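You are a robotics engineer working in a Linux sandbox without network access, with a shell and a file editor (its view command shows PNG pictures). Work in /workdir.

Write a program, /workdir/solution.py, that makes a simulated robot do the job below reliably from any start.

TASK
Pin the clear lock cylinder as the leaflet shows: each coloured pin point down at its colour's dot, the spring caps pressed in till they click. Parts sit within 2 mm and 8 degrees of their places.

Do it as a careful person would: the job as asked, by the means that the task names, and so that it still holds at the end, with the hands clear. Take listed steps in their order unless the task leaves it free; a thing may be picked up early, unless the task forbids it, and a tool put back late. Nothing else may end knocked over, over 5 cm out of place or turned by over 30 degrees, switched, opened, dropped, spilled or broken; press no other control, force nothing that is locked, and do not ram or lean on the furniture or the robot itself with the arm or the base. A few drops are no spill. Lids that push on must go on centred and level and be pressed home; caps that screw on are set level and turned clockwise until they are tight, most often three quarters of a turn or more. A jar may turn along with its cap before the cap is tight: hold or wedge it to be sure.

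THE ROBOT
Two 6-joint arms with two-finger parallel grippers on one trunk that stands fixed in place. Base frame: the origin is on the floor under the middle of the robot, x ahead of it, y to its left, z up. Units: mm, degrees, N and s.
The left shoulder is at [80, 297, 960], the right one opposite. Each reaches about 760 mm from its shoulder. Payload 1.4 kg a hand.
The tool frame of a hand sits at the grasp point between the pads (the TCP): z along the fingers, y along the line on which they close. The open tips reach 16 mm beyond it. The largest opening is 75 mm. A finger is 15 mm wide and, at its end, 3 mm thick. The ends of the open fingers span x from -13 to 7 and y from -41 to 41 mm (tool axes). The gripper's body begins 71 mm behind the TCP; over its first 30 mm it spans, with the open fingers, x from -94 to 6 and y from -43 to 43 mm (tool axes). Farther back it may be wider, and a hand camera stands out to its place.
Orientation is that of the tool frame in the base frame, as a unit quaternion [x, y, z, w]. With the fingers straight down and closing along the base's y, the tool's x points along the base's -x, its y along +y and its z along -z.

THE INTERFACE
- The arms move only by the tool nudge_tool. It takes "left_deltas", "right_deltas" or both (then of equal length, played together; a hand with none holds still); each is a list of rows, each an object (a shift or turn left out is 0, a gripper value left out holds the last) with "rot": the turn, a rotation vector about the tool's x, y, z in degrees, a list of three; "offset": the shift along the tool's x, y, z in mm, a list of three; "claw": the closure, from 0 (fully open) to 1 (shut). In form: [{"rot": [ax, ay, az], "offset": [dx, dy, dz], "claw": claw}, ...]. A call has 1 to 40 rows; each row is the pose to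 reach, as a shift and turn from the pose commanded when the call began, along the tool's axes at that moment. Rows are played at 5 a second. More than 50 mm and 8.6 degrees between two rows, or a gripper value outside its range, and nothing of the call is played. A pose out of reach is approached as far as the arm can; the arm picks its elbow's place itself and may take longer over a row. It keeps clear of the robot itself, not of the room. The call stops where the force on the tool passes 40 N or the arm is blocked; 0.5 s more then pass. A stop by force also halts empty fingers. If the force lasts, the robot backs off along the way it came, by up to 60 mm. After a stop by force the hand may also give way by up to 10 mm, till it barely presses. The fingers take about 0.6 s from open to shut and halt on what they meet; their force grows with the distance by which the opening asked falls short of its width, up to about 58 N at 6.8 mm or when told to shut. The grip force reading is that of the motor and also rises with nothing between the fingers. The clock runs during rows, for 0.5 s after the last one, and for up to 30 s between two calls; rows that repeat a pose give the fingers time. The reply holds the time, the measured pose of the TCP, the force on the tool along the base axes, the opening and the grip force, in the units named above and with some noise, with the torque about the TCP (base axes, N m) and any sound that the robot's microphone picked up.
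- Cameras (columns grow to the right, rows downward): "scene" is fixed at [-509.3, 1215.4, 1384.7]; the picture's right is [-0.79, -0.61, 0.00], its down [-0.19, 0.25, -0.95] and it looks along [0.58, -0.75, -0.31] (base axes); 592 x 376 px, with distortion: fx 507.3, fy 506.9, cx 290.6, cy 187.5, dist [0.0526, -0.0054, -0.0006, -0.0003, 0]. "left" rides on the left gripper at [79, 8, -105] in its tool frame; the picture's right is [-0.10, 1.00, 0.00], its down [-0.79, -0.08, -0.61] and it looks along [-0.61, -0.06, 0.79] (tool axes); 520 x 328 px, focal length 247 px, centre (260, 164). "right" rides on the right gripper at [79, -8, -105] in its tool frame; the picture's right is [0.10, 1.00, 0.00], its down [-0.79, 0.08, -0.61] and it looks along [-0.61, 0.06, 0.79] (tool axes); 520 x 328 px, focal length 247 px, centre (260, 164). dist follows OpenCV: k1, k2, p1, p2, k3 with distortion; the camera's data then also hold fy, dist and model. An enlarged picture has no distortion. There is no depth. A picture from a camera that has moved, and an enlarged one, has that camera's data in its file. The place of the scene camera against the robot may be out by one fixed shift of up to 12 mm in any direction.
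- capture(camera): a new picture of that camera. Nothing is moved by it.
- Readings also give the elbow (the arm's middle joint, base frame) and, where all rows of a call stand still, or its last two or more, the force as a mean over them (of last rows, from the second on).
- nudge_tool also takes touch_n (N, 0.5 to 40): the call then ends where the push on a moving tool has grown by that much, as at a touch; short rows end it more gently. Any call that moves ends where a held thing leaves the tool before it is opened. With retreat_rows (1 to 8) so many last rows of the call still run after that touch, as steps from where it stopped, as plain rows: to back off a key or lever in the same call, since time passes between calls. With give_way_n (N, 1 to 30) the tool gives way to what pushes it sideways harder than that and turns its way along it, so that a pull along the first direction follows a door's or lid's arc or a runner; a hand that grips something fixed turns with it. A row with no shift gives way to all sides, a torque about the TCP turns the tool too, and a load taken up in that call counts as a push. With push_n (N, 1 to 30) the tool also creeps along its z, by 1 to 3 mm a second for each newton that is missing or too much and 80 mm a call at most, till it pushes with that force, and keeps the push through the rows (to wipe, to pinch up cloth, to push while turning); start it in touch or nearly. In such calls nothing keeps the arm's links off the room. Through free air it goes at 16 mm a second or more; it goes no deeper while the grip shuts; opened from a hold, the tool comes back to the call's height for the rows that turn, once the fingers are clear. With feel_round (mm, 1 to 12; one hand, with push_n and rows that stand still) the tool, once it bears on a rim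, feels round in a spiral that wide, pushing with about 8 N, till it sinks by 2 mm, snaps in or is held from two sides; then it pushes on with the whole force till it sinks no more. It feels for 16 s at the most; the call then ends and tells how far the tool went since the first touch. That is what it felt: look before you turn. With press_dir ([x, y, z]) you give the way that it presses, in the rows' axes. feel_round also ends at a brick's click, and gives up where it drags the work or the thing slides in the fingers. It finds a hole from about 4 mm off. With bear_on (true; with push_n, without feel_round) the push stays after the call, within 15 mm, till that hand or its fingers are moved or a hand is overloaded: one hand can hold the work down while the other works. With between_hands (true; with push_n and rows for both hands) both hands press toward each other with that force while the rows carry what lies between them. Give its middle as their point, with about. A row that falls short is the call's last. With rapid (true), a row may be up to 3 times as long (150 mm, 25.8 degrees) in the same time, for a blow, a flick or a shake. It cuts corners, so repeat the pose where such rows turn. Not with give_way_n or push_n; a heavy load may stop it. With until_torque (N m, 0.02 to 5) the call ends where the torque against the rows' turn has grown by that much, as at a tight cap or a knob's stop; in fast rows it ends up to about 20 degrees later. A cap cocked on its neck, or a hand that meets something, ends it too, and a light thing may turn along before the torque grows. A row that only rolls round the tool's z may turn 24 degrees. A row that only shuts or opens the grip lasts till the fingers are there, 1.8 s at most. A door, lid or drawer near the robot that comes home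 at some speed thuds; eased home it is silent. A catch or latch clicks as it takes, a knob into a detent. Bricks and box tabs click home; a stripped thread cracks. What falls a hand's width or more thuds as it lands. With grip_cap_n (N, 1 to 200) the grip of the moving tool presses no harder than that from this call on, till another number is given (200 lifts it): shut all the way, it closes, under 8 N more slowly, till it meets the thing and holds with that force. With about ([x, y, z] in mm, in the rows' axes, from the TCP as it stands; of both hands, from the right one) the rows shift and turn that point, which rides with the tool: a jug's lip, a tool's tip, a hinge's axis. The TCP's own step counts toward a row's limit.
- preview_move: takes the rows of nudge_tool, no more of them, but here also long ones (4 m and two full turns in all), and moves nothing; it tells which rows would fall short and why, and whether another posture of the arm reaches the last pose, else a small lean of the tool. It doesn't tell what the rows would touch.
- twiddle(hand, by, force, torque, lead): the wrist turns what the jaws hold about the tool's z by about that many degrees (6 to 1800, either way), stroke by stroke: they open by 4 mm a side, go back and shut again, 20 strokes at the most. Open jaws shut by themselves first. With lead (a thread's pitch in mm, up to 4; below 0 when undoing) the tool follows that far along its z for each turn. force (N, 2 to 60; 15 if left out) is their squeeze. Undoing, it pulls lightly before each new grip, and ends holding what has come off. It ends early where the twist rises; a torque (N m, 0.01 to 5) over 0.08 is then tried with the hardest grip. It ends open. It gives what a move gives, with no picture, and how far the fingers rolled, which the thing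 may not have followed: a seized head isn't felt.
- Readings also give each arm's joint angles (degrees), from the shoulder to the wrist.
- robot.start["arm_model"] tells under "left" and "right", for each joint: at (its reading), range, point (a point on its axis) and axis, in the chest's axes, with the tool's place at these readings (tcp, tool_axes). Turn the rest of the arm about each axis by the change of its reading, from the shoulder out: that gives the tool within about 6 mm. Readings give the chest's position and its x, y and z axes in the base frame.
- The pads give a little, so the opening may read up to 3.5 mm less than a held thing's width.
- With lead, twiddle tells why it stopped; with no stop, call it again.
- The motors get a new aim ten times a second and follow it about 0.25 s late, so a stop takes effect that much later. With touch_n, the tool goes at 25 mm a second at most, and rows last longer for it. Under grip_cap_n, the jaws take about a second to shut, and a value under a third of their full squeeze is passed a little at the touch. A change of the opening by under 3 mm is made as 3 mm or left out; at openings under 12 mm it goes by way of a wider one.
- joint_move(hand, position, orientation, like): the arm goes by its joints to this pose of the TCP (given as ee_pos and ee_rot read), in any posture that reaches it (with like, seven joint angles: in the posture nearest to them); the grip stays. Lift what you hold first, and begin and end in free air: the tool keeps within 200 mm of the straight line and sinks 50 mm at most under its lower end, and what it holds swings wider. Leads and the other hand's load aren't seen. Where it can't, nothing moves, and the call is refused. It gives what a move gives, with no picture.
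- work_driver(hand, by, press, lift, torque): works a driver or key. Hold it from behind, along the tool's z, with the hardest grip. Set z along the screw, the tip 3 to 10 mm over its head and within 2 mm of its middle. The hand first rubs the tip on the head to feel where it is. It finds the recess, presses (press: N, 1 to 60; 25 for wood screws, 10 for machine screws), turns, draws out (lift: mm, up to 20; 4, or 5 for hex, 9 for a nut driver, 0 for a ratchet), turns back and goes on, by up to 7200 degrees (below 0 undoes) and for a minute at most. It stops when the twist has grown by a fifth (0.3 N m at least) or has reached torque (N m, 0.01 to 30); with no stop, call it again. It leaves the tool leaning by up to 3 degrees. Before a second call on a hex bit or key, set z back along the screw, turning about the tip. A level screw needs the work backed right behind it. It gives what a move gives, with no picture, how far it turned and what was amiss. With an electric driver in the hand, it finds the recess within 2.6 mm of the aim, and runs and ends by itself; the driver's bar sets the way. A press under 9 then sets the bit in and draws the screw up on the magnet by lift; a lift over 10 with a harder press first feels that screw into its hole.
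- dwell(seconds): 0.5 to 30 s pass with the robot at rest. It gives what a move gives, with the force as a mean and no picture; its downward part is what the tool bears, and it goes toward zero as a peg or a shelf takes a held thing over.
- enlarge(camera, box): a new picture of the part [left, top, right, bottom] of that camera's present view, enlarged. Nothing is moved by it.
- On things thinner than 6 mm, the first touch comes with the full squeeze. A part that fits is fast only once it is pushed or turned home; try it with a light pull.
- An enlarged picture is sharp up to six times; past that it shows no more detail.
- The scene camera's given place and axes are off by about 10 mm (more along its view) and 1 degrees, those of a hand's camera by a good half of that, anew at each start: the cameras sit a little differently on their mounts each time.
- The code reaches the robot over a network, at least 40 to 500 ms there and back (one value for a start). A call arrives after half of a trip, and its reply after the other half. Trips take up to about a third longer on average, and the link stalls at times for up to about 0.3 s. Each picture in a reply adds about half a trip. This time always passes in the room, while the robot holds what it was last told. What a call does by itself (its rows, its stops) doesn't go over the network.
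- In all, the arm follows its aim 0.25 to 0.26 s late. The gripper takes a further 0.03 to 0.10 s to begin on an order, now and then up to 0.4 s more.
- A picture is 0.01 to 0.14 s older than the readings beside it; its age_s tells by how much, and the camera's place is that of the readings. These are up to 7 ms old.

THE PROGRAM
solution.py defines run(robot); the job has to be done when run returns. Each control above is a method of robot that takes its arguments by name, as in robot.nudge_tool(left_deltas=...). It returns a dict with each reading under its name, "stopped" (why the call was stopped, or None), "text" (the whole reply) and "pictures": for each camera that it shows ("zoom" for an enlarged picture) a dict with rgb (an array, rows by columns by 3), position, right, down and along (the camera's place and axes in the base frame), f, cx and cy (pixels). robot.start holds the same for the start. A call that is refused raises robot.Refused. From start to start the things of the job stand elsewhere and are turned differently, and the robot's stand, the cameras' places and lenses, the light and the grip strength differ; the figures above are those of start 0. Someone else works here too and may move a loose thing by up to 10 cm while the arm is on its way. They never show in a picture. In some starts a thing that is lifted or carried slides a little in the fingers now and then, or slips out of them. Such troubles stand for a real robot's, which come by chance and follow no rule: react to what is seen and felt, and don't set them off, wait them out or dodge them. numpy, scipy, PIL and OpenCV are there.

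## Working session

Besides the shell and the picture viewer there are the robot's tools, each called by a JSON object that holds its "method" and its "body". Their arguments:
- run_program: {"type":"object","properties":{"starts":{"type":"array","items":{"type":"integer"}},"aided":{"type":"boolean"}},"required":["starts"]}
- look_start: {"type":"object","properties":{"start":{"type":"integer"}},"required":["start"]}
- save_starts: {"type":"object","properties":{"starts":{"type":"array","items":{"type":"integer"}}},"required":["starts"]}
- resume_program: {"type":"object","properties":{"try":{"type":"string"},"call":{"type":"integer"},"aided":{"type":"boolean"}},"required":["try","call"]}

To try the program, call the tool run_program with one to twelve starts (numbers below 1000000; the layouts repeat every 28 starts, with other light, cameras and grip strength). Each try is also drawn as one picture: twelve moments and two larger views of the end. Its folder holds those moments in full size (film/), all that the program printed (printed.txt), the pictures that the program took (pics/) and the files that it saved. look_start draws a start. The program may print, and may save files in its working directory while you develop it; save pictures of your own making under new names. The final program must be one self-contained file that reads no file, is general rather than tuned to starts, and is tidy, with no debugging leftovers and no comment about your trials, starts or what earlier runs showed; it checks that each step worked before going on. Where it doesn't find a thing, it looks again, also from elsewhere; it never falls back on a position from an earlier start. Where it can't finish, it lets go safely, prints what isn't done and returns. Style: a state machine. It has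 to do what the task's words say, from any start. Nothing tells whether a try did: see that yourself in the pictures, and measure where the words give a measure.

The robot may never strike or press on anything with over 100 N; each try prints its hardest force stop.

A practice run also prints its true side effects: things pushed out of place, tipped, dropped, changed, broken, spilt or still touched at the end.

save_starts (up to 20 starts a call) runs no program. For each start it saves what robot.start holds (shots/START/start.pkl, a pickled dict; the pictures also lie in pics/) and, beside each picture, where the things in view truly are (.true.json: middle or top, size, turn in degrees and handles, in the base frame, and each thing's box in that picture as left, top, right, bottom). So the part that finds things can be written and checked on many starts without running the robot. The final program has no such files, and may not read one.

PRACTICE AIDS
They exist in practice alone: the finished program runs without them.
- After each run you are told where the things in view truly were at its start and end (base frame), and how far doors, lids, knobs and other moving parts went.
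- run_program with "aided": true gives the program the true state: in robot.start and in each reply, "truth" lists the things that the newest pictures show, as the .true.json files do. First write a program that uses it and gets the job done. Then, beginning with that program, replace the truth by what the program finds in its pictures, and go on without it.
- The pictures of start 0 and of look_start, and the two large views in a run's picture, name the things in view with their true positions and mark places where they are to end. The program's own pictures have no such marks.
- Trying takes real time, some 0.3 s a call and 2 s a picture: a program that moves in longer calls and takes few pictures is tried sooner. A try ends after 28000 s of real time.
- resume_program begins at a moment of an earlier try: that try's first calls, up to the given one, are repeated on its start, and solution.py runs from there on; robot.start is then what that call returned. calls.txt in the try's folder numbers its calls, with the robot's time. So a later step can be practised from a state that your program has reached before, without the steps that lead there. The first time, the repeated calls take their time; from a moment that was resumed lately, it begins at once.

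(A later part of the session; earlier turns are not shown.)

```bash
cd /workdir; cat src/d_arm.py
```

```text
# ---------------------------------------------------------------- one arm

STIFFNESS = np.radians([80, 80, 80, 12, 12, 12])       # N m for each degree of a joint
FRICTION = np.array([.26, .28, .4, .5, .5, .42])       # degrees by which a joint trails its aim
WEIGHT = dict(core=3., key=1.1)


class Trouble(Exception):
    """A step did not work out."""


def read_camera(picture):
    axes = Rotation.from_matrix(np.array([picture[k] for k in ('right', 'down', 'along')]).T)
    return pose(axes.as_matrix(), picture['position'])


class Arm:
    """One arm with its camera: learns where the hand truly is and moves it in the kit's frame."""

    # What the arm's readings leave out: joint zeros, camera mount, shoulder place, sag,
    # play, and a remainder that fades as the joints move on.
    ZERO, MOUNT, SHOULDER, SAG, PLAY, REST = (slice(6 * k, 6 * k + 6) for k in range(6))
    USUAL = np.r_[np.zeros(18), 0, .05, .02, .5, .4, 0, -.17, -.05, 0, -.03, -.03, -.06, np.zeros(6)]
    DOUBT = np.r_[.6, .6, .6, 3, 3, 3, 5, 5, 6, 1, 1, 1, 15, 15, 15, .4, .4, 4,
                  .001, .05, .1, .3, .3, .001, .08, .03, .03, .04, .04, .04,
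                  .12, .05, .05, .1, .1, .1]

    def __init__(self, robot, name):
        self.robot, self.name = robot, name
        self.side = 1 if name == 'left' else -1
        start = robot.start
        first_joint = np.array(start['arm_model'][name]['point'][0]) * (1, 1, 0)
        self.shoulder = pose(at=np.round(start['chest position']) + first_joint)
        self.in_kit = None
        self.home = np.array([45 * self.side, 0, 100, 70, 0, 0.])
        self.errors, self.spread = self.USUAL.copy(), np.diag(self.DOUBT**2)
        self.way, self.lag, self.friction = np.zeros(6), np.zeros(6), FRICTION
        self.q = self.aim = self.joints(start)
        self.gap = start[name + '_finger_gap']
        self.reply = start
        self.mount = inv(self.read_pose(start)) @ read_camera(start['pictures'][name])
        self.wide = View(start['pictures'][name])
        self.knows_fingers = self.crept = False
        self.held = None                            # the part in the fingers, in the tool's frame
        self.lost = None                            # the last one, where it left them unasked
        self.shunned = []                           # poses of the tool in which a step has failed
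        self.sounds = ''
        self.other = None

    # ---- readings

    def read_pose(self, reply):
        return pose(Rotation.from_quat(reply[self.name + '_ee_rot']).as_matrix(),
                    reply[self.name + '_ee_pos'])

    def joints(self, reply):
        """The joint angles, made finer by the tool's pose in the same reply."""
        a, s = reply[self.name + '_joint angles'], self.side
        q = np.array([-s * a[0], a[1], a[3], a[4], s * (a[5] - 90), -s * a[6]])
        model, read = self.shoulder @ forward(q), self.read_pose(reply)
        weight = 1 / np.array([.08, .08, .08, .04, .04, .04])
        miss = weight * np.r_[read[:3, 3] - model[:3, 3], turn_of(read @ inv(model))]
        slopes = jacobian(q) * weight[:, None]
        return q + np.linalg.solve(slopes.T @ slopes + np.eye(6) / .035**2, slopes.T @ miss)

    def note(self, reply):
        q = self.joints(reply)
        moved = q - self.q
        self.way = np.clip(self.way + moved * (np.abs(moved) > .04) / .15, -1, 1)
        keep = np.ones(len(self.errors))
        keep[self.REST] = np.exp(-.003 - np.abs(moved) / 3 - np.abs(moved).max() / 20)
        self.errors = self.errors * keep
        self.spread = self.spread * np.outer(keep, keep) + np.diag((1 - keep**2) * self.DOUBT**2)
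        self.q, self.gap, self.reply = q, reply[self.name + '_finger_gap'], reply
        self.sounds += str(reply.get('heard') or '')
        self.friction = FRICTION + (0, .07, 0, 0, 0, 0) * np.abs(gravity_torque(q))
        self.lag = self.aim + self.droop(q) - q

    def strain(self):
        """How far each joint is held off its aim, beyond what friction explains."""
        return self.lag - np.clip(self.lag, -1.3 * self.friction, 1.3 * self.friction)

    def give(self, q, point, force):
        """How far the joints yield to a force (N, in the kit's axes) on a point of the tool."""
        return np.degrees(force @ self.root[:3, :3] @ jacobian(q, point)[:3]) / 1000 / STIFFNESS

    def droop(self, q):
        if self.held is None or self.held.small:
            return np.zeros(6)
        return self.give(q, self.held.middle, -WEIGHT[self.held.kind] * EZ)

    # ---- where the hand truly is

    def bent(self, q, errors, torque):
        return (q + errors[self.ZERO] + errors[self.SAG] * torque + errors[self.PLAY] * self.way
                + errors[self.REST] - .07 * self.strain())

    def camera(self, errors=None, torque=None):
        errors = self.errors if errors is None else errors
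        torque = gravity_torque(self.q) if torque is None else torque
        return (self.in_kit @ twist(errors[self.SHOULDER]) @ forward(self.bent(self.q, errors, torque))
                @ self.mount @ twist(errors[self.MOUNT]))

    @property
    def root(self):
        return self.in_kit @ twist(self.errors[self.SHOULDER])

    @property
    def lens(self):
        """The camera's pose in the tool's frame."""
        return self.mount @ twist(self.errors[self.MOUNT])

    def tool(self, q=None):
        """The true pose of the tool, now or at other joint readings."""
        q = self.q if q is None else q
        return self.root @ forward(self.bent(q, self.errors, gravity_torque(q)))

    def load(self):
        """The held part in the kit's frame."""
        return self.held.moved(self.tool())

    def solve(self, tool):
        """The joint readings at which the tool truly has a pose (roughly, for a stack of poses)."""
        q = inverse(inv(self.root) @ tool)
        near = q - self.errors[self.ZERO] if q.ndim == 1 and not np.isnan(q).any() else self.q
        return q - self.bent(0, self.errors, gravity_torque(near))

    def camera_slopes(self):
        torque = gravity_torque(self.q)
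        back = inv(self.camera(torque=torque))
        steps = np.array([back @ self.camera(self.errors + .001 * e, torque)
                          for e in np.eye(len(self.errors))])
        return np.c_[steps[:, :3, 3], np.degrees(steps[:, (2, 0, 1), (1, 2, 0)])].T / .001

    def learn(self, seen, information):
        """Takes a camera pose, found with this much information, into the arm's errors."""
        noise = inv(information + 1e-6 * np.eye(6)) + np.diag([.1, .1, .1, .02, .02, .02])**2
        before = self.errors
        for _ in range(3):
            slopes, step = self.camera_slopes(), inv(self.camera()) @ seen
            miss = np.r_[step[:3, 3], turn_of(step)]
            gain = self.spread @ slopes.T @ inv(slopes @ self.spread @ slopes.T + noise)
            self.errors = before + gain @ (miss + slopes @ (self.errors - before))
            if norm(miss) < 3:
                break
        self.spread = self.spread - gain @ slopes @ self.spread
        self.spread = (self.spread + self.spread.T) / 2

    # ---- looking

    def view_of(self, picture):
        self.crept |= stride(read_camera(picture), self.read_pose(self.reply) @ self.mount) > 2.3
        margin = 1 if self.knows_fingers else 8
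        hidden = [apply(inv(self.lens), hull) for hull in hand_hulls(self.gap, margin)]
        return View(picture, None if self.in_kit is None else self.camera(), hidden)

    def snap(self):
        return self.view_of(self.robot.capture(camera=self.name)['pictures'][self.name])

    def enlarge(self, pixel, times):
        half = self.wide.size / times / 2
        middle = np.clip(pixel, half, self.wide.size - half)
        box = np.rint(np.r_[middle - half, middle + half]).astype(int).tolist()
        return self.view_of(self.robot.enlarge(camera=self.name, box=box)['pictures']['zoom'])

    def panorama(self):
        """The whole view at twice the detail, put together from its enlarged quarters."""
        w, h = (self.wide.size // 2).tolist()
        tiles = [[self.robot.enlarge(camera=self.name, box=[x, y, x + w, y + h])['pictures']['zoom']
                  for x in (0, w)] for y in (0, h)]
        whole = joined(*[joined(upper['rgb'], lower['rgb']) for upper, lower in zip(*tiles)])
        return self.view_of(dict(tiles[0][0], rgb=whole))

    def close_up(self, point, span):
        """An enlarged view, span mm high, round a point."""
        wide = self.wide
        wide.camera = self.camera()
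        return self.enlarge(wide.project(point), np.clip(wide.size[1] / span / wide.scale(point), 1.2, 6))

    def at_rest(self, take):
        """The views that take() returns, taken again if the arm has moved since its last readings."""
        for _ in range(3):
            self.crept = False
            views = take()
            if not self.crept:
                break
            self.note(self.robot.dwell(seconds=1))
        return views

    def locate(self, views, rods=()):
        """Corrects the hand's place by views taken just now; tells whether they matched the kit."""
        slopes, camera = self.camera_slopes(), self.camera()
        spread = slopes @ self.spread @ slopes.T + np.diag([.15, .15, .15, .03, .03, .03])**2
        for widen, enough in ((1, .4), (12, .52)):
            x, information, self.match, lock = fit_camera(views, camera, spread * widen, rods, .3 * widen)
            if self.match > enough:
                break
        else:
            return False
        if widen > 1:
            self.spread[self.REST, self.REST] += widen * np.diag(self.DOUBT[self.REST]**2)
        unbiased = x + np.linalg.solve(information + 1e-3 * np.eye(6), inv(spread * widen) @ x)
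        self.learn(camera @ twist(unbiased), information)
        Lock.frame = lock
        for view in views:
            view.camera = self.camera()
        return True

    def learn_fingers(self):
        """Finds how the camera sits on the hand from the fingers' outline, open and shut."""
        views = []
        for gap in (FULL_GAP, 20):
            self.grip(gap)
            views.append(self.enlarge((260, 185), 2.2))
            views[-1].free[:], views[-1].gap = 1, self.gap
        spread = self.spread[self.MOUNT, self.MOUNT]
        x, information, self.match = fit_edges(
            views, lambda eye, x, view: finger_edges(view.gap),
            lambda x, view: inv(self.mount @ twist(self.errors[self.MOUNT] + x)), spread)
        if self.match > .5:
            noise = inv(information + 1e-6 * np.eye(6)) + np.diag([.3, .1, .3, .02, .02, .02])**2
            gain = self.spread[:, self.MOUNT] @ inv(spread + noise)
            self.errors = self.errors + self.spread[:, self.MOUNT] @ inv(spread) @ x
            self.spread = self.spread - gain @ self.spread[self.MOUNT]
            self.knows_fingers = True

    # ---- moving

    def anchor(self):
        """Makes the present pose the commanded one, so that the aim is known exactly."""
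        here = self.shoulder @ forward(self.q)
        self.aim = self.q
        try:
            self.note(self.robot.joint_move(
                hand=self.name, position=here[:3, 3].tolist(),
                orientation=Rotation.from_matrix(here[:3, :3]).as_quat().tolist(),
                like=self.reply[self.name + '_joint angles']))
        except self.robot.Refused:
            pass

    def play(self, aims, gap=None, **options):
        """Sends joint aims as rows, the fingers going to gap at the end; tells whether all were played."""
        aims = [row for a, b in zip([self.aim, *aims], aims)
                for row in np.linspace(a, b, 2 + int(stride(forward(a), forward(b)) / 45))[1:]]
        for first in range(0, len(aims), 40):
            batch, back = aims[first:first + 40], inv(forward(self.aim))
            steps = [back @ forward(aim) for aim in batch]
            rows = [dict(rot=turn_of(s).tolist(), offset=s[:3, 3].tolist()) for s in steps]
            if gap is not None and first + 40 >= len(aims):
                for row in rows[-3:]:
                    row['claw'] = float(np.clip(1 - gap / FULL_GAP, 0, 1))
            reply = self.robot.nudge_tool(**{self.name + '_deltas': rows}, **options)
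            self.aim = batch[-1]
            self.note(reply)
            self.other.note(reply)
            cut_short = reply['stopped'] or 'short by' in reply['text']
            if cut_short:
                self.anchor()
            if self.held and self.gap < 2:
                self.lost, self.held = self.load(), None
                raise Trouble(f'the {self.lost.kind} slipped out of the fingers')
            if cut_short:
                return False
        return True

    def follow(self, path, gap=None, push=np.zeros(6)):
        """Takes the joints along a path, aiming past it by what friction holds them back."""
        aims, at = [], self.q
        lead = np.clip(self.lag / self.friction, -.5, .5)
        path = np.array(path)
        moving = np.abs(path - at).max(0) > .03
        for k, q in enumerate(path):
            ahead = path[min(k + 1, len(path) - 1)] - at
            lead = np.where(moving & (np.abs(ahead) > .01), np.sign(ahead), lead)
            aims.append(q - self.droop(q) + lead * self.friction + push)
            at = q
        return self.play(aims, gap)

    def travel(self, *stations, gap=None, pace=30):
        """Goes by the joints through other joint readings, easing in and out."""
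        corners = np.vstack([np.linspace(a, b, 7)[:-1] for a, b in zip([self.q, *stations], stations)]
                            + [stations[-1]])
        poses = [forward(q) for q in corners]
        gone = np.cumsum([0, *map(stride, poses, poses[1:])])
        marks = gone[-1] * eased(gone[-1] / pace)
        return self.follow(np.array([np.interp(marks, gone, joint) for joint in corners.T]).T, gap)

    def route(self, goal, room):
        """Stations on a free way to other joint readings; room(q) is the clearance along a path."""
        ends = min(room(self.q[None])[0], 14), min(room(goal[None])[0], 14)
        best, widest = [goal], -np.inf
        for lift, lower, home in [(0, 0, 0), (40, 0, 0), (0, 40, 0), (40, 40, 0), (100, 40, 0),
                                  (40, 100, 0), (160, 0, 0), (0, 160, 0), (160, 50, 0),
                                  (50, 160, 0), (160, 160, 0), (160, 160, 1)]:
            stations = [*self.risen(self.q, lift), *[self.home] * home,
                        *self.risen(goal, lower)[::-1], goal]
            path = np.vstack([np.linspace(a, b, 3 + int(np.abs(a - b).max() / 2))
                              for a, b in zip([self.q, *stations], stations)])
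            tips = np.array([forward(q)[:3, 3] for q in path])
            wanted = np.minimum(14, np.minimum(ends[0] - 1.5 + .1 * norm(tips - tips[0]),
                                               ends[1] - 1.5 + .1 * norm(tips - tips[-1])))
            spare = (room(path) - wanted).min()
            if spare > widest:
                best, widest = stations, spare
            if spare >= 0:
                break
        if widest < -8:
            raise Trouble(f'no free way for the {self.name} hand')
        return best

    def risen(self, q, height):
        """Joint readings on the way up from others, drawing in where the arm is too short."""
        stations, tool = [], forward(q)
        for _ in range(0, height, 20):
            tool = shifted(tool, 20 * EZ)
            for _ in range(12):
                if joint_room(inverse(tool)) > 0:
                    q = inverse(tool)
                    break
                tool = shifted(tool, -4 * unit(tool[:3, 3] * (1, 1, 0)))
            else:
                q = np.clip(q - (0, 2.5, 0, 0, 0, 0), JOINT_LOW, JOINT_HIGH)
                tool = forward(q)
            stations.append(q)
        return stations

    def balls(self):
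        """The whole arm as it stands, for the other arm to keep clear of."""
        return np.vstack([carried(self.tool(), hand_balls(self.gap)[-41:]),
                          carried(self.tool(), np.array([[-10, 0, -12, 22 + self.gap / 3]])),
                          link_balls(self.root, self.q)])

    def glide(self, goal, pace=12, gap=None, push=np.zeros(6)):
        """Takes the tool along a straight line to a pose."""
        here = self.tool()
        rows = max(norm(goal[:3, 3] - here[:3, 3]) / pace, norm(turn_of(inv(here) @ goal)) / 4)
        path = [self.solve(between(here, goal, s)) for s in eased(rows)]
        if joint_room(np.array(path)).min() < -2.5:
            raise Trouble(f'the {self.name} hand cannot reach')
        return self.follow(path, gap, push)

    def miss(self, goal, point):
        here = self.tool()
        return np.r_[apply(goal, point) - apply(here, point), turn_of(goal @ inv(here))]

    def trim(self, goal, point=(0, 0, 0), within=(.6, .6, 1.2), turned=1.2, tries=6):
        """Works a point of the tool to its goal with the few joints that serve best.

        A joint at rest jumps when it breaks free, so each one that moves adds some scatter.
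        """
        weight = 1 / np.r_[within, np.broadcast_to(turned, 3)]
        extra = np.zeros(6)
        for _ in range(tries):
            miss = self.miss(goal, point) * weight
            if np.abs(miss).max() < 1:
                return True
            axes = np.kron(np.eye(2), self.root[:3, :3])
            step = fewest_joints(axes @ jacobian(self.q, point) * weight[:, None], miss,
                                 .17 * self.friction)
            before, way = self.q, np.sign(step)
            extra = np.where(extra * way > 0, extra, 0)
            resting = np.clip(self.lag, -.5 * self.friction, .5 * self.friction)
            aim = self.q - self.droop(self.q) + np.where(way, step + way * self.friction + extra, resting)
            if not self.play([aim - .5 * step, aim - .15 * step, aim]):
                return False
            extra += np.where((self.q - before) * way < .3 * np.abs(step), .2 * way * self.friction, 0)
        return np.abs(self.miss(goal, point) * weight).max() < 1

    def lean(self, rest, point, forces):
        """From the aim rest, leans a point of the tool on what it touches with each force in turn."""
        return self.play([rest + self.give(self.q, point, force) for force in forces])

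    def grip(self, gap, force=200):
        self.play([self.aim], gap, grip_cap_n=force)


def stride(a, b):
    """The size of a step between two poses in mm, a degree counting as six."""
    return max(norm(a[:3, 3] - b[:3, 3]), 6 * norm(turn_of(inv(a) @ b)))


def eased(rows):
    """Shares of a way that would take so many rows at full pace, with a soft start and end."""
    count = int(np.ceil(rows)) + 3
    speed = np.minimum(1, np.minimum(np.arange(1, count + 1) / 2.5, np.arange(count, 0, -1) / 4.5))
    return np.cumsum(speed) / speed.sum()


def fewest_joints(slopes, miss, scatter):
    """The joint step with the least expected miss, counting each moved joint's scatter."""
    best, least = None, np.inf
    for chosen in list(itertools.product((0, 1), repeat=6))[1:]:
        used = slopes * chosen
        step = np.linalg.solve(used.T @ used + .02 * np.eye(6), used.T @ miss)
        stuck = np.abs(step) < 1.2 * scatter
        cost = ((miss - used @ step)**2).sum() + ((used * scatter * (1 + stuck))**2).sum()
        if cost < least:
            best, least = step, cost
    return best


def sweeping(push, toward):
    """Forces that keep up a push while a sideways force grows, weaving from side to side."""
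    share = np.linspace(0, 1, 13)[:, None]
    weave = .6 * np.sin(5 * np.pi * share) * np.cross(unit(push), toward)
    return [*(push + (.3 + .7 * share) * (toward + weave)), 1.5 * push, 1.5 * push]
```

```bash
cd /workdir; cat src/a_base.py; cat src/dev.py; cat ex/full.py; cat my/b.sh
```

```text
"""Pins the clear teaching lock cylinder: core, key, key pins, driver pins, spring caps.

All places are in the kit's frame: the origin lies on the bench under the middle of the
board, x points away from the robot, y to its left, z up (mm, degrees). Each hand finds
itself in that frame by fitting the kit's fixed edges to its camera's pictures.
"""
import collections
import copy
import functools
import itertools

import cv2
import numpy as np
from scipy.linalg import block_diag
from scipy.spatial.transform import Rotation

# ---------------------------------------------------------------- the kit

MAT_Z = 11
BOARD = (-160, 140, -300, 340)
BENCH_FRONT, BENCH_HEIGHT = -210, 740
HOLDERS = [(x, y) for x in (-118, -60, 25, 83) for y in (185, 240, 295)]
HOLDER_Z = 19
RACK = [(-122, 118 - 42 * k) for k in range(6)]
RACK_Z = 38
LOCK_X, LOCK_FRONT, LOCK_BACK, LOCK_TOP = -5, -24.1, 104.1, 130.1
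LOCK_MIDDLE = np.array([LOCK_X, 40, 0])
BORE_Z, BORE_R = 59, 25.1
CHAMBERS = [85 - 18 * k for k in range(6)]
DOT_X, DOT_Z = -47, 23.1
CRADLE_X, KEY_X = -105, 82
PIN_LENGTH = dict(red=19, yellow=22, green=25, orange=28, blue=31, purple=34)


def block(x, y, half_x, half_y, top, foot=0):
    return (x - half_x, y - half_y, foot, x + half_x, y + half_y, top)


HOLDER_BLOCKS = [block(x, y, 12, 12, HOLDER_Z) for x, y in HOLDERS]
RACK_BLOCK = block(-122, 13, 12, 117, RACK_Z)
POSTS = ([block(CRADLE_X + s * 28.7, y, 3.1, 5, 39) for s in (-1, 1) for y in (-242, -145)]
         + [block(KEY_X + s * 6.3, y, 3, 4, 40) for s in (-1, 1) for y in (-214, -110)])
PLINTH = block(LOCK_X, 40, 49.8, 79.7, 22.3)
TOWER = block(LOCK_X, 40, 13.1, 64.1, LOCK_TOP)

# ---------------------------------------------------------------- geometry

EX, EY, EZ = np.eye(3)
inv = np.linalg.inv


def norm(v):
    return np.linalg.norm(v, axis=-1)


def unit(v):
    v = np.asarray(v, float)
    return v / np.maximum(norm(v)[..., None], 1e-9)


def turn(vector):
    return cv2.Rodrigues(np.radians(np.asarray(vector, float)))[0]


def turn_of(matrix):
    return np.degrees(Rotation.from_matrix(matrix[:3, :3]).as_rotvec())


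def pose(rotation=np.eye(3), at=(0, 0, 0)):
    frame = np.eye(4)
    frame[:3, :3], frame[:3, 3] = rotation, at
    return frame


def twist(six):
    return pose(turn(six[3:]), six[:3])


def shifted(frame, by):
    return pose(at=by) @ frame


def apply(frame, points):
    return np.asarray(points) @ frame[:3, :3].T + frame[:3, 3]


def swing(a, b):
    """The least rotation that takes direction a to direction b."""
    axis = np.cross(a, b)
    return turn(unit(axis) * np.degrees(np.arctan2(norm(axis), np.dot(a, b))))


def angle(a, b):
    return np.degrees(np.arccos(np.clip(np.dot(unit(a), unit(b)), -1, 1)))


def heading(v):
    return np.degrees(np.arctan2(v[1], v[0]))


def between(a, b, share):
    return pose(turn(share * turn_of(b[:3, :3] @ a[:3, :3].T)) @ a[:3, :3],
                a[:3, 3] + share * (b[:3, 3] - a[:3, 3]))


def attitude(azimuth, tilt=0, lean=0):
    """Tool axes: the camera faces the azimuth, the fingers tilt toward it and lean to its left."""
    return (turn([0, 0, azimuth]) @ turn([lean, 0, 0]) @ np.diag([-1., 1, -1])
            @ turn([0, -tilt, 0]))


def ground(points):
    """The height of board or bench under each point."""
    flat = np.asarray(points)[..., :2]
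    return MAT_Z * ((flat > BOARD[::2]) & (flat < BOARD[1::2])).all(-1)


class Lock:
    """The housing stands loose on the mat. Its frame is the kit's, moved as far as it has slid."""

    frame = pose()

    @classmethod
    def slid(cls, x, y, yaw):
        middle = pose(at=LOCK_MIDDLE)
        return cls.frame @ middle @ twist([x, y, 0, 0, 0, yaw]) @ inv(middle)

    @classmethod
    def to_kit(cls, points):
        return apply(cls.frame, points)

    @classmethod
    def from_kit(cls, points):
        return apply(inv(cls.frame), points)


# ---------------------------------------------------------------- arm kinematics

JOINT_LOW = np.array([-140, -85, 21, -85, -84, -114.])
JOINT_HIGH = np.array([140, 114, 170, 85, 84, 114.])
JOINT_AXIS = (2, 1, 1, 1, 2, 0)
JOINT_ZERO = (0, 0, 90, 0, 0, 0)
LINKS = ((0, 0, 0), (20, 0, 0), (0, 0, 264), (245, 0, 60), (74, 0, 0), (0, 0, 0))
FLANGE = pose(turn([0, 90, 0]), (166.3, 0, -44))
LINK_MASS = np.array([0, 1.47, .98, .47, .4, .7])
LINK_MIDDLE = ((0, 0, 0), (0, 0, 130), (120, 0, 55), (60, 0, 50), (35, 0, 0), (80, 0, 0))


def link_frames(q):
    frame, frames = np.eye(4), []
    for value, axis, zero, link in zip(q, JOINT_AXIS, JOINT_ZERO, LINKS):
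        frame = frame @ pose(turn(np.eye(3)[axis] * (value - zero)), link)
        frames.append(frame)
    return np.array(frames)


def forward(q):
    """The tool's pose, seen from the first joint's axis at shoulder height."""
    return link_frames(q)[-1] @ FLANGE


def inverse(tool):
    """Joint angles for one tool pose or a stack of them; NaN where out of reach."""
    flange = tool @ inv(FLANGE)
    wrist, axes = flange[..., :3, 3], flange[..., :3, :3]
    first = np.arctan2(wrist[..., 1], wrist[..., 0])
    cos, sin = np.cos(first)[..., None], np.sin(first)[..., None]
    out = cos * axes[..., 0, :] + sin * axes[..., 1, :]
    side = cos * axes[..., 1, :] - sin * axes[..., 0, :]
    pitch = np.arctan2(-axes[..., 2, 0], out[..., 0])
    reach = norm(wrist[..., :2]) - LINKS[1][0] - LINKS[4][0] * np.cos(pitch)
    rise = wrist[..., 2] + LINKS[4][0] * np.sin(pitch)
    upper, fore = norm(LINKS[2]), norm(LINKS[3])
    with np.errstate(invalid='ignore'):
        bend = np.arccos((reach**2 + rise**2 - upper**2 - fore**2) / (2 * upper * fore))
    second = np.arctan2(reach, rise) - np.arctan2(fore * np.sin(bend), upper + fore * np.cos(bend))
    third = bend + np.arctan2(LINKS[3][2], LINKS[3][0])
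    return np.degrees(np.stack([first, second, third, pitch - second - third + np.pi / 2,
                                np.arcsin(np.clip(side[..., 0], -1, 1)),
                                np.arctan2(-side[..., 2], side[..., 1])], -1))


def joint_room(q):
    """Degrees left to the nearest joint limit; negative where the pose can't be had."""
    return np.nan_to_num(np.minimum(q - JOINT_LOW, JOINT_HIGH - q), nan=-99).min(-1)


def gravity_torque(q):
    frames = link_frames(q)
    middles = np.einsum('nij,nj->ni', frames[:, :3, :3], LINK_MIDDLE) + frames[:, :3, 3]
    levers = np.einsum('ik,ikj->ij', np.triu(LINK_MASS), middles - frames[:, None, :3, 3])
    return (np.cross(levers, -9.81e-3 * EZ) * frames[np.arange(6), :3, JOINT_AXIS]).sum(1)


def jacobian(q, point=(0, 0, 0)):
    """Shift of a tool point and turn of the tool for one degree of each joint."""
    frames = link_frames(q)
    axes = frames[np.arange(6), :3, JOINT_AXIS]
    levers = apply(frames[-1] @ FLANGE, point) - frames[:, :3, 3]
    return np.vstack([np.radians(np.cross(axes, levers)).T, axes.T])


# ---- development harness (not part of the final program)
import sys as _sys, pickle as _pk, time as _tm, os as _os, traceback as _tb
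np.set_printoptions(precision=2,suppress=True,linewidth=220)
cv2.setNumThreads(1)
class Rec:
    def __init__(s,robot):
        s._r=robot;s.start=robot.start;s.Refused=robot.Refused;s.n=0;s.truth=robot.start.get('truth');s._f=open('log.pk','wb');s.t=0;s.views=[];s.TR={};s._v=open('views.pk','wb')
        _pk.dump(('start',{},robot.start),s._f)
    def __getattr__(s,name):
        if name.startswith('_'): raise AttributeError(name)
        def f(**k):
            s.n+=1
            try: r=getattr(s._r,name)(**k)
            except s.Refused as e: print('#%d REFUSED'%s.n,name,e);raise
            s.truth=r.get('truth',s.truth);s.t=r.get('time',s.t)
            for t in r.get('truth') or []: s.TR[t['name'],tuple(t['centre'])]=dict(t,n=s.n)
            _pk.dump((name,k,{**r,'pictures':{}}),s._f)
            if name!='preview_move' and (r['stopped'] or 'short by' in r['text']): print('#%d STOP'%s.n,r['stopped'],[l for l in r['text'].split('\n') if 'short' in l])
            for l in r['text'].split('\n'):
                if 'sound' in l or 'heard' in l: print('#%d'%s.n,l)
            return r
        return f
def dev(main):
    def run(robot):
        out=_sys.stdout;_sys.stdout=open('out.txt','w',buffering=1);t=_tm.time();global R;R=Rec(robot)
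        try: main(R)
        except Exception: _tb.print_exc(file=_sys.stdout);print('CRASH',_tb.format_exc()[-80:],file=out)
        while R.views: _flush()
        print('calls',R.n,'real %.0f cpu %.0f'%(_tm.time()-t,_tm.process_time()));R._f.close();_sys.stdout=out
    return run
def D(*a): print('#%d'%R.n,*[round(float(x),2) if isinstance(x,(float,np.floating)) else x for x in a])
def save(name,obj): _pk.dump(obj,open(name+'.pkl','wb'))
def vd(v): return dict(v.__dict__)
def _st(a): return {k:(vd(v) if k=='wide' else (v.kind,v.frame) if k=='held' and v else v) for k,v in a.__dict__.items() if k not in('robot','other')}
def ckpt(name,arms,extra=None): save('ck_'+name,([_st(a) for a in arms],extra,R.n));D('CKPT',name)
def restore(path):
    st,extra,R.n=_pk.load(open(path,'rb'));arms=[]
    for d in st:
        a=Arm.__new__(Arm);a.__dict__.update(d);a.robot=R;w=View.__new__(View);w.__dict__.update(d['wide']);a.wide=w;a.__dict__.pop('droop',None);a.held=None if d['held'] is None else Part(*d['held']);a.note(a.reply);arms.append(a)
    arms[0].other,arms[1].other=arms[::-1]
    return arms,extra
def draw(name,views,parts):
    ims=[]
    for v in views:
        im=v.rgb[:,:,::-1].copy()
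        for p in parts:
            P=apply(p.frame,p.edges(apply(inv(p.frame),v.eye))[:,0]);px=v.project(P)
            for q in px[v.shows(px)]: cv2.circle(im,tuple(np.rint(q*16).astype(int).tolist()),10,(0,255,0),-1,cv2.LINE_AA,4)
        ims.append(im[::-1,::-1])
    cv2.imwrite('d_%03d_%s.jpg'%(R.n,name),np.hstack(ims))
_vo=Arm.view_of
def _view_of(self,picture):
    v=_vo(self,picture);R.views.append((R.n,self.name,self.gap,v))
    while len(R.views)>8: _flush()
    return v
def _flush():
    n,name,gap,v=R.views.pop(0);d=vd(v);d.update(n=n,arm=name,gap=gap,rgb=cv2.imencode('.png',v.rgb,[cv2.IMWRITE_PNG_COMPRESSION,1])[1],free=cv2.imencode('.png',v.free)[1]);_pk.dump(d,R._v);R._v.flush()
Arm.view_of=_view_of
_loc=Arm.locate
def _locate(self,*a,**k):
    b=self.tool();ok=_loc(self,*a,**k);D('  loc',self.name,'OK' if ok else 'FAIL',self.match,-self.miss(b,(0,0,10))[:3].round(1),'lock',np.r_[(Lock.to_kit(LOCK_MIDDLE)-LOCK_MIDDLE)[:2],turn_of(Lock.frame)[2]].round(1));return ok
Arm.locate=_locate
# ---- job logging and checkpoints
import io as _io
class _P(_pk.Pickler):
    def persistent_id(s,o):
        if isinstance(o,Rec): return 'R'
        if isinstance(o,type) and globals().get(o.__name__) is o and o.__name__ in('Arm','View','Part','Site','Grip','Stand','Plan','Job'): return o.__name__
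class _U(_pk.Unpickler):
    def persistent_load(s,i): return globals().get(i)
def jload(path):
    j,n,name,Lock.frame=_U(open(path,'rb')).load()
    return j,n,name
def resume(d,n):
    import glob
    j,R.n,name=jload(sorted(glob.glob('/workdir/runs/%s/ck/%04d_*'%(d,n)))[0]);D('RESUMED',d,name);return j,getattr(j,name)
def _pd(p): return '%s(%.1f,%.1f,%.1f %s)'%(p.kind,*p.middle,'h%d t%d'%(heading(p.axis),angle(p.axis,EZ)) if p.small else turn_of(p.frame[:3,:3]@ALONG_BORE.T).round(1))
def _state(name):
    f=getattr(Job,name)
    def g(self):
        _os.makedirs('ck',exist_ok=True);R.k=R.__dict__.get('k',0)+1
        with open('ck/%04d_%03d_%s'%(R.n,R.k,name),'wb') as o: _P(o).dump((self,R.n,name,Lock.frame))
        D('==',name,'t=%.0f'%R.t);r=f(self)
        if name in('choose','rescue') and r==self.approach:
            p=self.plan;D('PLAN',_pd(self.part),p.arm.name,p.site.name,p.site.hole,'cost',p.cost,p.grip.cost,p.pick.cost,'w',p.grip.width,p.pick.gap,'z',p.grip.frame[:3,2].round(2),p.arm.solve(p.pick.tool).round())
        if name=='survey': D('LOOSE',dict(self.missing()),' '.join(map(_pd,self.loose)))
        if name=='read_dots': D(self.dots)
        return r
    g.__name__=name;setattr(Job,name,g)
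for _n in 'wake survey read_dots rescue choose approach grasp carry lay_down slide_in push_home check_seat drop_in press inspect recover finish straighten tamp shove'.split():
    if hasattr(Job,_n): _state(_n)
_bf=best_fit
def best_fit(part,fit,guesses,good):
    S=[]
    def f(*a):
        r=fit(*a);S.append(r[1]);return r
    p,sh=_bf(part,f,guesses,good);D('  fit',sh,'(%.2f %d)'%(S[0],len(S)),_pd(p),'d',(p.middle-part.middle).round(1),turn_of(inv(part.frame)@p.frame).round(1));return p,sh
_sil=seen_in_lock
def seen_in_lock(part,views):
    f=Part.fit;S=[]
    def g(*a,**k):
        r=f(*a,**k);S.append(r);return r
    Part.fit=g;r=_sil(part,views);Part.fit=f;D('  inlock',r,S[0][1],_pd(S[0][0]));return r
_cf=confirm
def confirm(part,views,rods):
    p=_cf(part,views,rods);draw('pre_'+part.kind+('' if p else '_FAIL'),views,[p or part])
    if p and p.small: D('  discord',discord(views,p.kind,p.middle[None],p.axis))
    return p
_fh=fit_in_hand
def fit_in_hand(held,tool,views):
    p=_fh(held,tool,views);draw('hand_'+held.kind+('' if p else '_FAIL'),views,[Part(held.kind,tool@(p or held).frame)]);return p
def _mv(name):
    f=getattr(Arm,name)
    def g(self,*a,**k):
        r=f(self,*a,**k)
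        if self.knows_fingers:
            if self.held: p=self.load();w=('tip',p.tip.round(1),(np.degrees(p.axis[:2]) if p.small else turn_of(p.frame[:3,:3]@ALONG_BORE.T)).round(1))
            else: w=('pad',apply(self.tool(),(0,0,12)).round(1))
            if name in('trim','glide') and not self.held: w+=('miss',self.miss(a[0],(0,0,12)).round(1))
            D('   ',name,*w,'F',self.reply[self.name+'_ft_force'],'gap',self.gap)
        return r
    setattr(Arm,name,g)
for _n in('glide','trim','lean','grip'): _mv(_n)
_dc=dot_colours
def dot_colours(v):
    r=_dc(v);D('dots',r);return r
_sel=select
def select(c,wanted,known,least):
    r=_sel(c,wanted,known,least);D('SELECT',dict(wanted),least,' '.join('%s%d'%(p.kind[:3],100*s) for s,p in sorted(c,key=lambda e:-e[0]) if p in r));return r
MOST_SETBACKS=10
@dev
def run(robot):
    j=Job(robot);j.run(j.wake)
#!/bin/bash
# b.sh ex/file.py ... : builds a development solution.py
cd /workdir
( for f in src/[a-h]_*.py src/dev.py "$@"; do cat $f; echo; echo; done ) > solution.py && python3 -m py_compile solution.py
```

```bash
cd /workdir; cat src/g_plan.py
```

```text
# ---------------------------------------------------------------- choosing grips and viewpoints

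Grip = collections.namedtuple('Grip', 'frame width cost')
Stand = collections.namedtuple('Stand', 'cost tool gap')
Plan = collections.namedtuple('Plan', 'cost arm grip pick site')
EASY, HOPELESS = 14, 70                     # costs of plans


def pinch(axes, on_part, on_pads):
    """The tool's pose that brings a point between the pads to a point of the part."""
    return pose(axes, np.subtract(on_part, axes @ on_pads))


@functools.cache
def grips(kind):
    """The ways to hold a part, as tool poses in its frame."""
    found, level = [], ALONG_BORE.T
    if kind == 'core':
        for tilt, lean in itertools.product(range(0, 60, 10), range(-40, 41, 8)):
            cost = abs(tilt - 35) / 20 + abs(lean) / 20
            found += [Grip(pinch(level @ attitude(way, tilt, lean), z * EZ, (-3, 0, 2)), width, cost + extra)
                      for way, z, width, extra in ((90, 140, 56, 5), (90, 144, 56, 7), (90, 104, 49.4, 0),
                                                   (90, 85, 49.4, 0), (-90, 75, 49.4, 0))]
    elif kind == 'key':
        for slant, tilt, deep in itertools.product((30, 35, 40), range(15, 55, 5), (8, 10)):
            axes = level @ attitude(0, tilt, slant)
            shoulder = ((0, 12.3, KEY_SHOULDER) - BOW) @ axes[:, 1]
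            found.append(Grip(pinch(axes, BOW + (shoulder - BOW_R) / 2 * axes[:, 1], (0, 0, deep)),
                              shoulder + BOW_R, deep / 2 + abs(tilt - 25) / 20))
    else:
        top, width = PROFILES[kind][-1][0], 2 * PROFILES[kind][-2][1]
        ways = [(tilt, 0, top - down, width, (5 - min(down, 5))**2 / 5 + abs(tilt - 25) / 25)
                for tilt in range(-110, 151, 5) for down in (1, 3, 5, 8)[:4 - (kind == 'cap')]]
        ways += [(0, lean, top / 2, top, 3) for lean in (-90, 90)]
        if kind == 'cap':
            ways += [(side * tilt, 0, z, 10.2, 2) for side in (-1, 1) for tilt in (70, 90, 110) for z in (7, 12)]
        else:
            ways += [(tilt, lean, top - 3, width + 4, abs(lean) / 2)
                     for tilt in range(30, 61, 5) for lean in (-40, -30, -20, 20, 30, 40)]
        found += [Grip(pinch(attitude(0, tilt, lean), z * EZ, (1, 0, 9 + shallow)), across, cost + shallow)
                  for tilt, lean, z, across, cost in ways for shallow in (0, 2, 4)]
    return found


@functools.cache
def settled_grips(kind):
    """The same ways, as they are once the pads have turned the part square."""
    return [grip._replace(frame=inv(squared(Part(kind, inv(grip.frame))).frame)) for grip in grips(kind)]


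SPINS = np.array([pose(turn([0, 0, a])) for a in range(0, 360, 10)])


class Site:
    """Where a part is taken or let go: its poses there (one will do), and the way in and out."""

    def __init__(self, name, frames, approach, costs=0, hole=None):
        self.name, self.frames, self.approach = name, np.array(frames), np.array(approach)
        self.costs, self.hole = np.array(costs), hole
        self.stands = {}

    def tools(self, arm, holds):
        """The tool's poses, and what they cost, for each of a stack of holds on the part."""
        tools, costs = self.frames @ holds[:, None], self.costs
        if self.name == 'hole':
            sink = sink_of(holds)[:, None]
            tools[..., 2, 3] -= sink
            costs = costs + np.where(sink > 5, (10 - sink)**2 / 3, np.inf)
        return tools, costs + posture_cost(arm, tools, self.approach)

    def stand(self, arm, grip, rods):
        """The best pose and opening of the hand here, for one grip."""
        key = arm, grip.frame.tobytes()
        if key not in self.stands:
            (tools,), (costs,) = self.tools(arm, grip.frame[None])
            self.stands[key] = best_stand(tools, costs, self.approach, grip.width, rods)
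        return self.stands[key]

    def release(self, arm, grip, rods):
        """The stand for letting go; a little above the mat where the fingertips would touch it first."""
        for height in (0, 2, 4, 7, 12) if self.name == 'mat' else (0,):
            raised = Site(self.name, shifted(self.frames, height * EZ), self.approach, self.costs)
            stand = raised.stand(arm, grip, rods)
            if stand.tool is not None:
                return stand
        raise Trouble(f'the {arm.held.kind} cannot be put in place as it is held')


def mouth_of(hole):
    """The mouth of a chamber or, counting on from those, of a hole in the caps' rack."""
    if hole < len(CHAMBERS):
        return Lock.to_kit((LOCK_X, CHAMBERS[hole], LOCK_TOP))
    return np.array([*RACK[hole - len(CHAMBERS)], RACK_Z], float)


def seat_of(kind, short=0):
    """The pose of core or key when it is so many millimetres short of home."""
    return Lock.frame @ pose(ALONG_BORE, SEATED[kind] - short * EY)


def hole_site(hole):
    return Site('hole', shifted(SPINS, mouth_of(hole)), 24 * EZ, hole=hole)


def bore_site(kind):
    """Core and key are carried in only so far; the fingers push them the rest of the way."""
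    shorts = dict(core=(50, 68), key=(6, 14))[kind]
    return Site('bore', [seat_of(kind, short) for short in shorts],
                (TRAVEL[kind] + 14 - shorts[0]) * seat_of(kind)[:3, 2], (0, 1))


def site_of(part):
    """The place where a part is; a driver may be taken by either end."""
    if not part.small:
        return Site('mat', [part.frame], 45 * EZ)
    ways = [part] + [part.reversed()] * (part.kind == 'driver')
    return Site('mat', np.vstack([way.frame @ SPINS for way in ways]), 30 * EZ)


def free_places(kind, rods, count, rng):
    """Poses in which a part could lie on the mat with room all round it, its grips facing up."""
    spots = rng.uniform((BOARD[0] + 45, BOARD[2] + 45, 0), (BOARD[1] - 45, BOARD[3] - 45, 0), (3000, 3))
    middles, axes = resting(kind, spots, rng.uniform(-np.pi, np.pi, len(spots)), 1)
    length, radius = PROFILES[kind][-1]
    line = middles[:, None] + np.linspace(-.5, .5, 7)[:, None] * length * axes[:, None]
    line[..., 2] = MAT_Z + radius + 8
    room = clearance(np.dstack([line, np.zeros(line.shape[:2])]), rods, FIXTURES[:-1], far=50)
    free = (room > radius + 12) & (terrain(line) == MAT_Z).all(1)
    frames = np.array([Part.at(kind, *place).frame for place in zip(middles[free], axes[free][:count])])
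    return frames.reshape(-1, 4, 4) @ pose(turn(-90 * EZ * (kind != 'core')))


def refuge(kind, rods, rng):
    """Where a held part can be put down: the key in its stand, any other on the mat."""
    if kind == 'key':
        return Site('mat', [pose(ALONG_BORE, STOWED[kind])], 45 * EZ)
    frames = free_places(kind, rods, 200 if kind == 'core' else 30, rng)
    if kind != 'core':
        upright = [pose(at=(*frame[:2, 3], MAT_Z)) for frame in frames]
        frames = np.vstack([frame @ SPINS[::3] for frame in (*frames, *upright)])
    return Site('mat', frames, 40 * EZ)


def reach_of(grip):
    """How far a small part that stands upright reaches below the fingers."""
    balls = carried(grip, hand_balls(0)[:16])
    return (balls[..., 2] - balls[..., 3]).min(-1)


def sink_of(grip):
    """How deep into a hole the part is taken before it is let go."""
    return np.minimum(reach_of(grip) - 1.5, 10)


def posture_cost(arm, tools, approach):
    """For a stack of poses, each reached by a straight approach: infinite where out of reach."""
    cost = 0
    for share in (0, 1):
        q = arm.solve(shifted(tools, share * approach))
        room = np.minimum(joint_room(q), np.nan_to_num(q[..., 2] - 22) / 2)
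        cost = cost + np.where(room > 3, np.maximum(14 - room, 0)**2 / 30
                               + (q[..., 0] / 62)**8 + (q[..., 4] / 40)**2 + (q[..., 5] / 90)**2, np.inf)
    for tool in arm.shunned:
        alike = np.interp((tools * tool)[..., :3, :3].sum((-1, -2)), (2.7, 3), (0, 1))
        cost = cost + 10 * alike * (norm((tools - tool)[..., :3, 3]) < 45)
    return cost


def backed(tools, height):
    """Poses drawn back upward in the pads' own plane, so that the fingers clear what is between them."""
    tools = tools.copy()
    tools[..., :3, 3] += height * unit(EZ - tools[..., 2:3, 1] * tools[..., :3, 1])
    return tools


def opened(tools, by):
    """Poses raised so that the lower finger, opened by so much, is no lower than when shut."""
    tools = tools.copy()
    tools[..., 2, 3] += by / 2 * np.abs(tools[..., 2, 1])
    return tools


def best_stand(tools, costs, approach, width, rods):
    """The cheapest of the tool's poses once crowding is counted, with the opening to use."""
    hopeful = np.argsort(costs)[:min(40, np.isfinite(costs).sum())]
    best = Stand(np.inf, None, None)
    for spare, extra in ((10, 0), (6, 3)) if width else ((0, 0),):
        if len(hopeful) and costs.min() + extra < best.cost:
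            gap, there = min(width + spare, FULL_GAP), opened(tools[hopeful], spare * (width < 45))
            sweep = np.array([shifted(there, share * approach) for share in (0, .3, 1)]
                             + [backed(there, share * approach[2]) for share in (.4, 1)])
            room = clearance(carried(sweep, hand_balls(gap)), rods, far=6).min(0)
            total = costs[hopeful] + extra + np.interp(room, (-.81, -.8, .5, 1.5, 3, 5), (1e9, 40, 13, 6, 2, 0))
            if total.min() < min(best.cost, 1e3):
                best = Stand(total.min(), tools[hopeful[total.argmin()]], gap)
    return best


def best_plan(arms, kind, source, target, rods, limit):
    """The cheapest way to take a part from site to site, if there is one under the limit."""
    taken, settled, best = grips(kind), settled_grips(kind), None
    first, second = (np.array([site.tools(arm, np.array([grip.frame for grip in ways]))[1].min(1) for arm in arms])
                     for site, ways in ((source, taken), (target, settled)))
    least = first + second + [grip.cost for grip in taken]
    for which, k in zip(*np.unravel_index(np.argsort(least, None), least.shape)):
        if least[which, k] >= limit - .5:
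            break
        arm, grip = arms[which], taken[k]
        pick = source.stand(arm, grip, rods)
        if grip.cost + pick.cost + second[which, k] < limit:
            cost = grip.cost + pick.cost + target.stand(arm, settled[k], rods).cost
            if cost < limit:
                best, limit = Plan(cost, arm, grip, pick, target), cost
    return best


def relay_plan(arms, kind, source, target, rods, limit, rng):
    """A plan to lay a part down where it can be taken better; its cost is that of both legs."""
    best = None
    for attempt in range(40):
        stops = Site('mat', free_places(kind, rods, 4 + 80 // (1 + attempt), rng), source.approach)
        onward = best_plan([arms[attempt % 2]], kind, stops, target, rods, min(limit, 25))
        if onward:
            stop = site_of(Part(kind, onward.pick.tool @ inv(onward.grip.frame)))
            first = best_plan(arms, kind, source, stop, rods, limit - onward.cost)
            if first:
                limit = first.cost + onward.cost
                best = first._replace(cost=limit)
        if best and best.cost < 3 * attempt + 12:
            break
    return best


def best_touch(arms, point, approach, rods):
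    """An arm, a tool pose and a point of the shut fingers with which to press on a point."""
    if approach[2]:
        pad, choices = (4.5, 0, FINGER_TIP), itertools.product(range(-60, 61, 10), range(5, 50, 5), [0])
    else:
        pad, choices = (-1, 4, 8), itertools.product((-15, 0, 15), range(0, 55, 5), range(0, 30, 5))
    choices = np.array(list(choices))
    tools = np.array([pinch(attitude(*choice), point, pad) for choice in choices])
    stands = {arm: best_stand(tools, posture_cost(arm, tools, approach) + np.abs(choices) @ (.02, .15, .05),
                              approach, 0, rods) for arm in arms}
    arm = min(arms, key=lambda arm: stands[arm].cost + 3 * (arm is not arms[0]))
    if stands[arm].tool is None:
        raise Trouble('no hand can press there')
    return arm, stands[arm].tool, np.array(pad)


@functools.cache
def glances():
    """Tool axes, each with a direction in the picture's free half and a share of the distance."""
    draws = np.random.default_rng(0).uniform((-170, -30, -45, -.6, -.42, .9),
                                             (170, 80, 45, .6, -.2, 1.5), (5000, 6))
    return (np.array([attitude(*draw[:3]) for draw in draws]),
            unit(np.c_[draws[:, 3:5], np.ones(len(draws))]), draws[:, 5])


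def viewpoint(arm, point, distance, fault, rods, room=18):
    """Joint readings from which the camera sees a point; fault(eyes) rates the camera's places."""
    axes, sights, shares = glances()
    eyes = point - np.einsum('nij,nj->ni', axes @ arm.lens[:3, :3], sights) * shares[:, None] * distance
    tools = np.tile(np.eye(4), (len(axes), 1, 1))
    tools[:, :3, :3], tools[:, :3, 3] = axes, eyes - axes @ arm.lens[:3, 3]
    q = arm.solve(tools)
    cost = fault(eyes) + 20 * shares + np.abs(q - arm.q).max(1) / 12 + (q[:, 4] / 25)**2
    fit = (joint_room(q) > 5) & (q[:, 2] > 35) & (q[:, 2] < 150) & (tools[:, 2, 3] > 70)
    order = np.nonzero(fit)[0][np.argsort(cost[fit])]
    for some in np.array_split(order, 1 + len(order) // 40) if len(order) else []:
        free = clearance(carried(tools[some], hand_balls(arm.gap)), rods, far=room + 1) > room
        if free.any():
            return q[some[free.argmax()]]
    raise Trouble(f'the {arm.name} camera finds no place to look from')


def vantages(arms, spots, weights, count, rng):
    """Arms and joint readings from which, taken together, the spots are seen best from above."""
    options = []
    for arm in arms:
        draws = rng.uniform((-140, -30, -20, -230, -480), (140, 15, 20, 50, 480), (2500, 5))
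        tools = np.array([pose(attitude(*draw[:3]), (*draw[3:], 180)) for draw in draws])
        q = arm.solve(tools)
        view = copy.deepcopy(arm.wide)
        view.hide([apply(inv(arm.lens), hull) for hull in hand_hulls(0, 4)])
        for k in np.nonzero((joint_room(q) > 5) & (q[:, 2] > 40) & (q[:, 2] < 140))[0]:
            view.camera = tools[k] @ arm.lens
            seen = view.shows(view.project(spots), 15) & ~screened(spots, view.eye, [RACK_BLOCK])
            options.append((arm, q[k], view.eye, seen * unit(view.eye - spots)[:, 2]**4))
    chosen = []
    for _ in range(count):
        best = max(options, key=lambda option: weights @ option[3])
        weights = weights * (1 - .6 * best[3])
        options = [option for option in options if norm(option[2] - best[2]) > 90]
        chosen.append(best)
    return [option[:2] for option in sorted(chosen, key=lambda o: (o[0].name, o[1][5] > 0, o[2][1]))]
```

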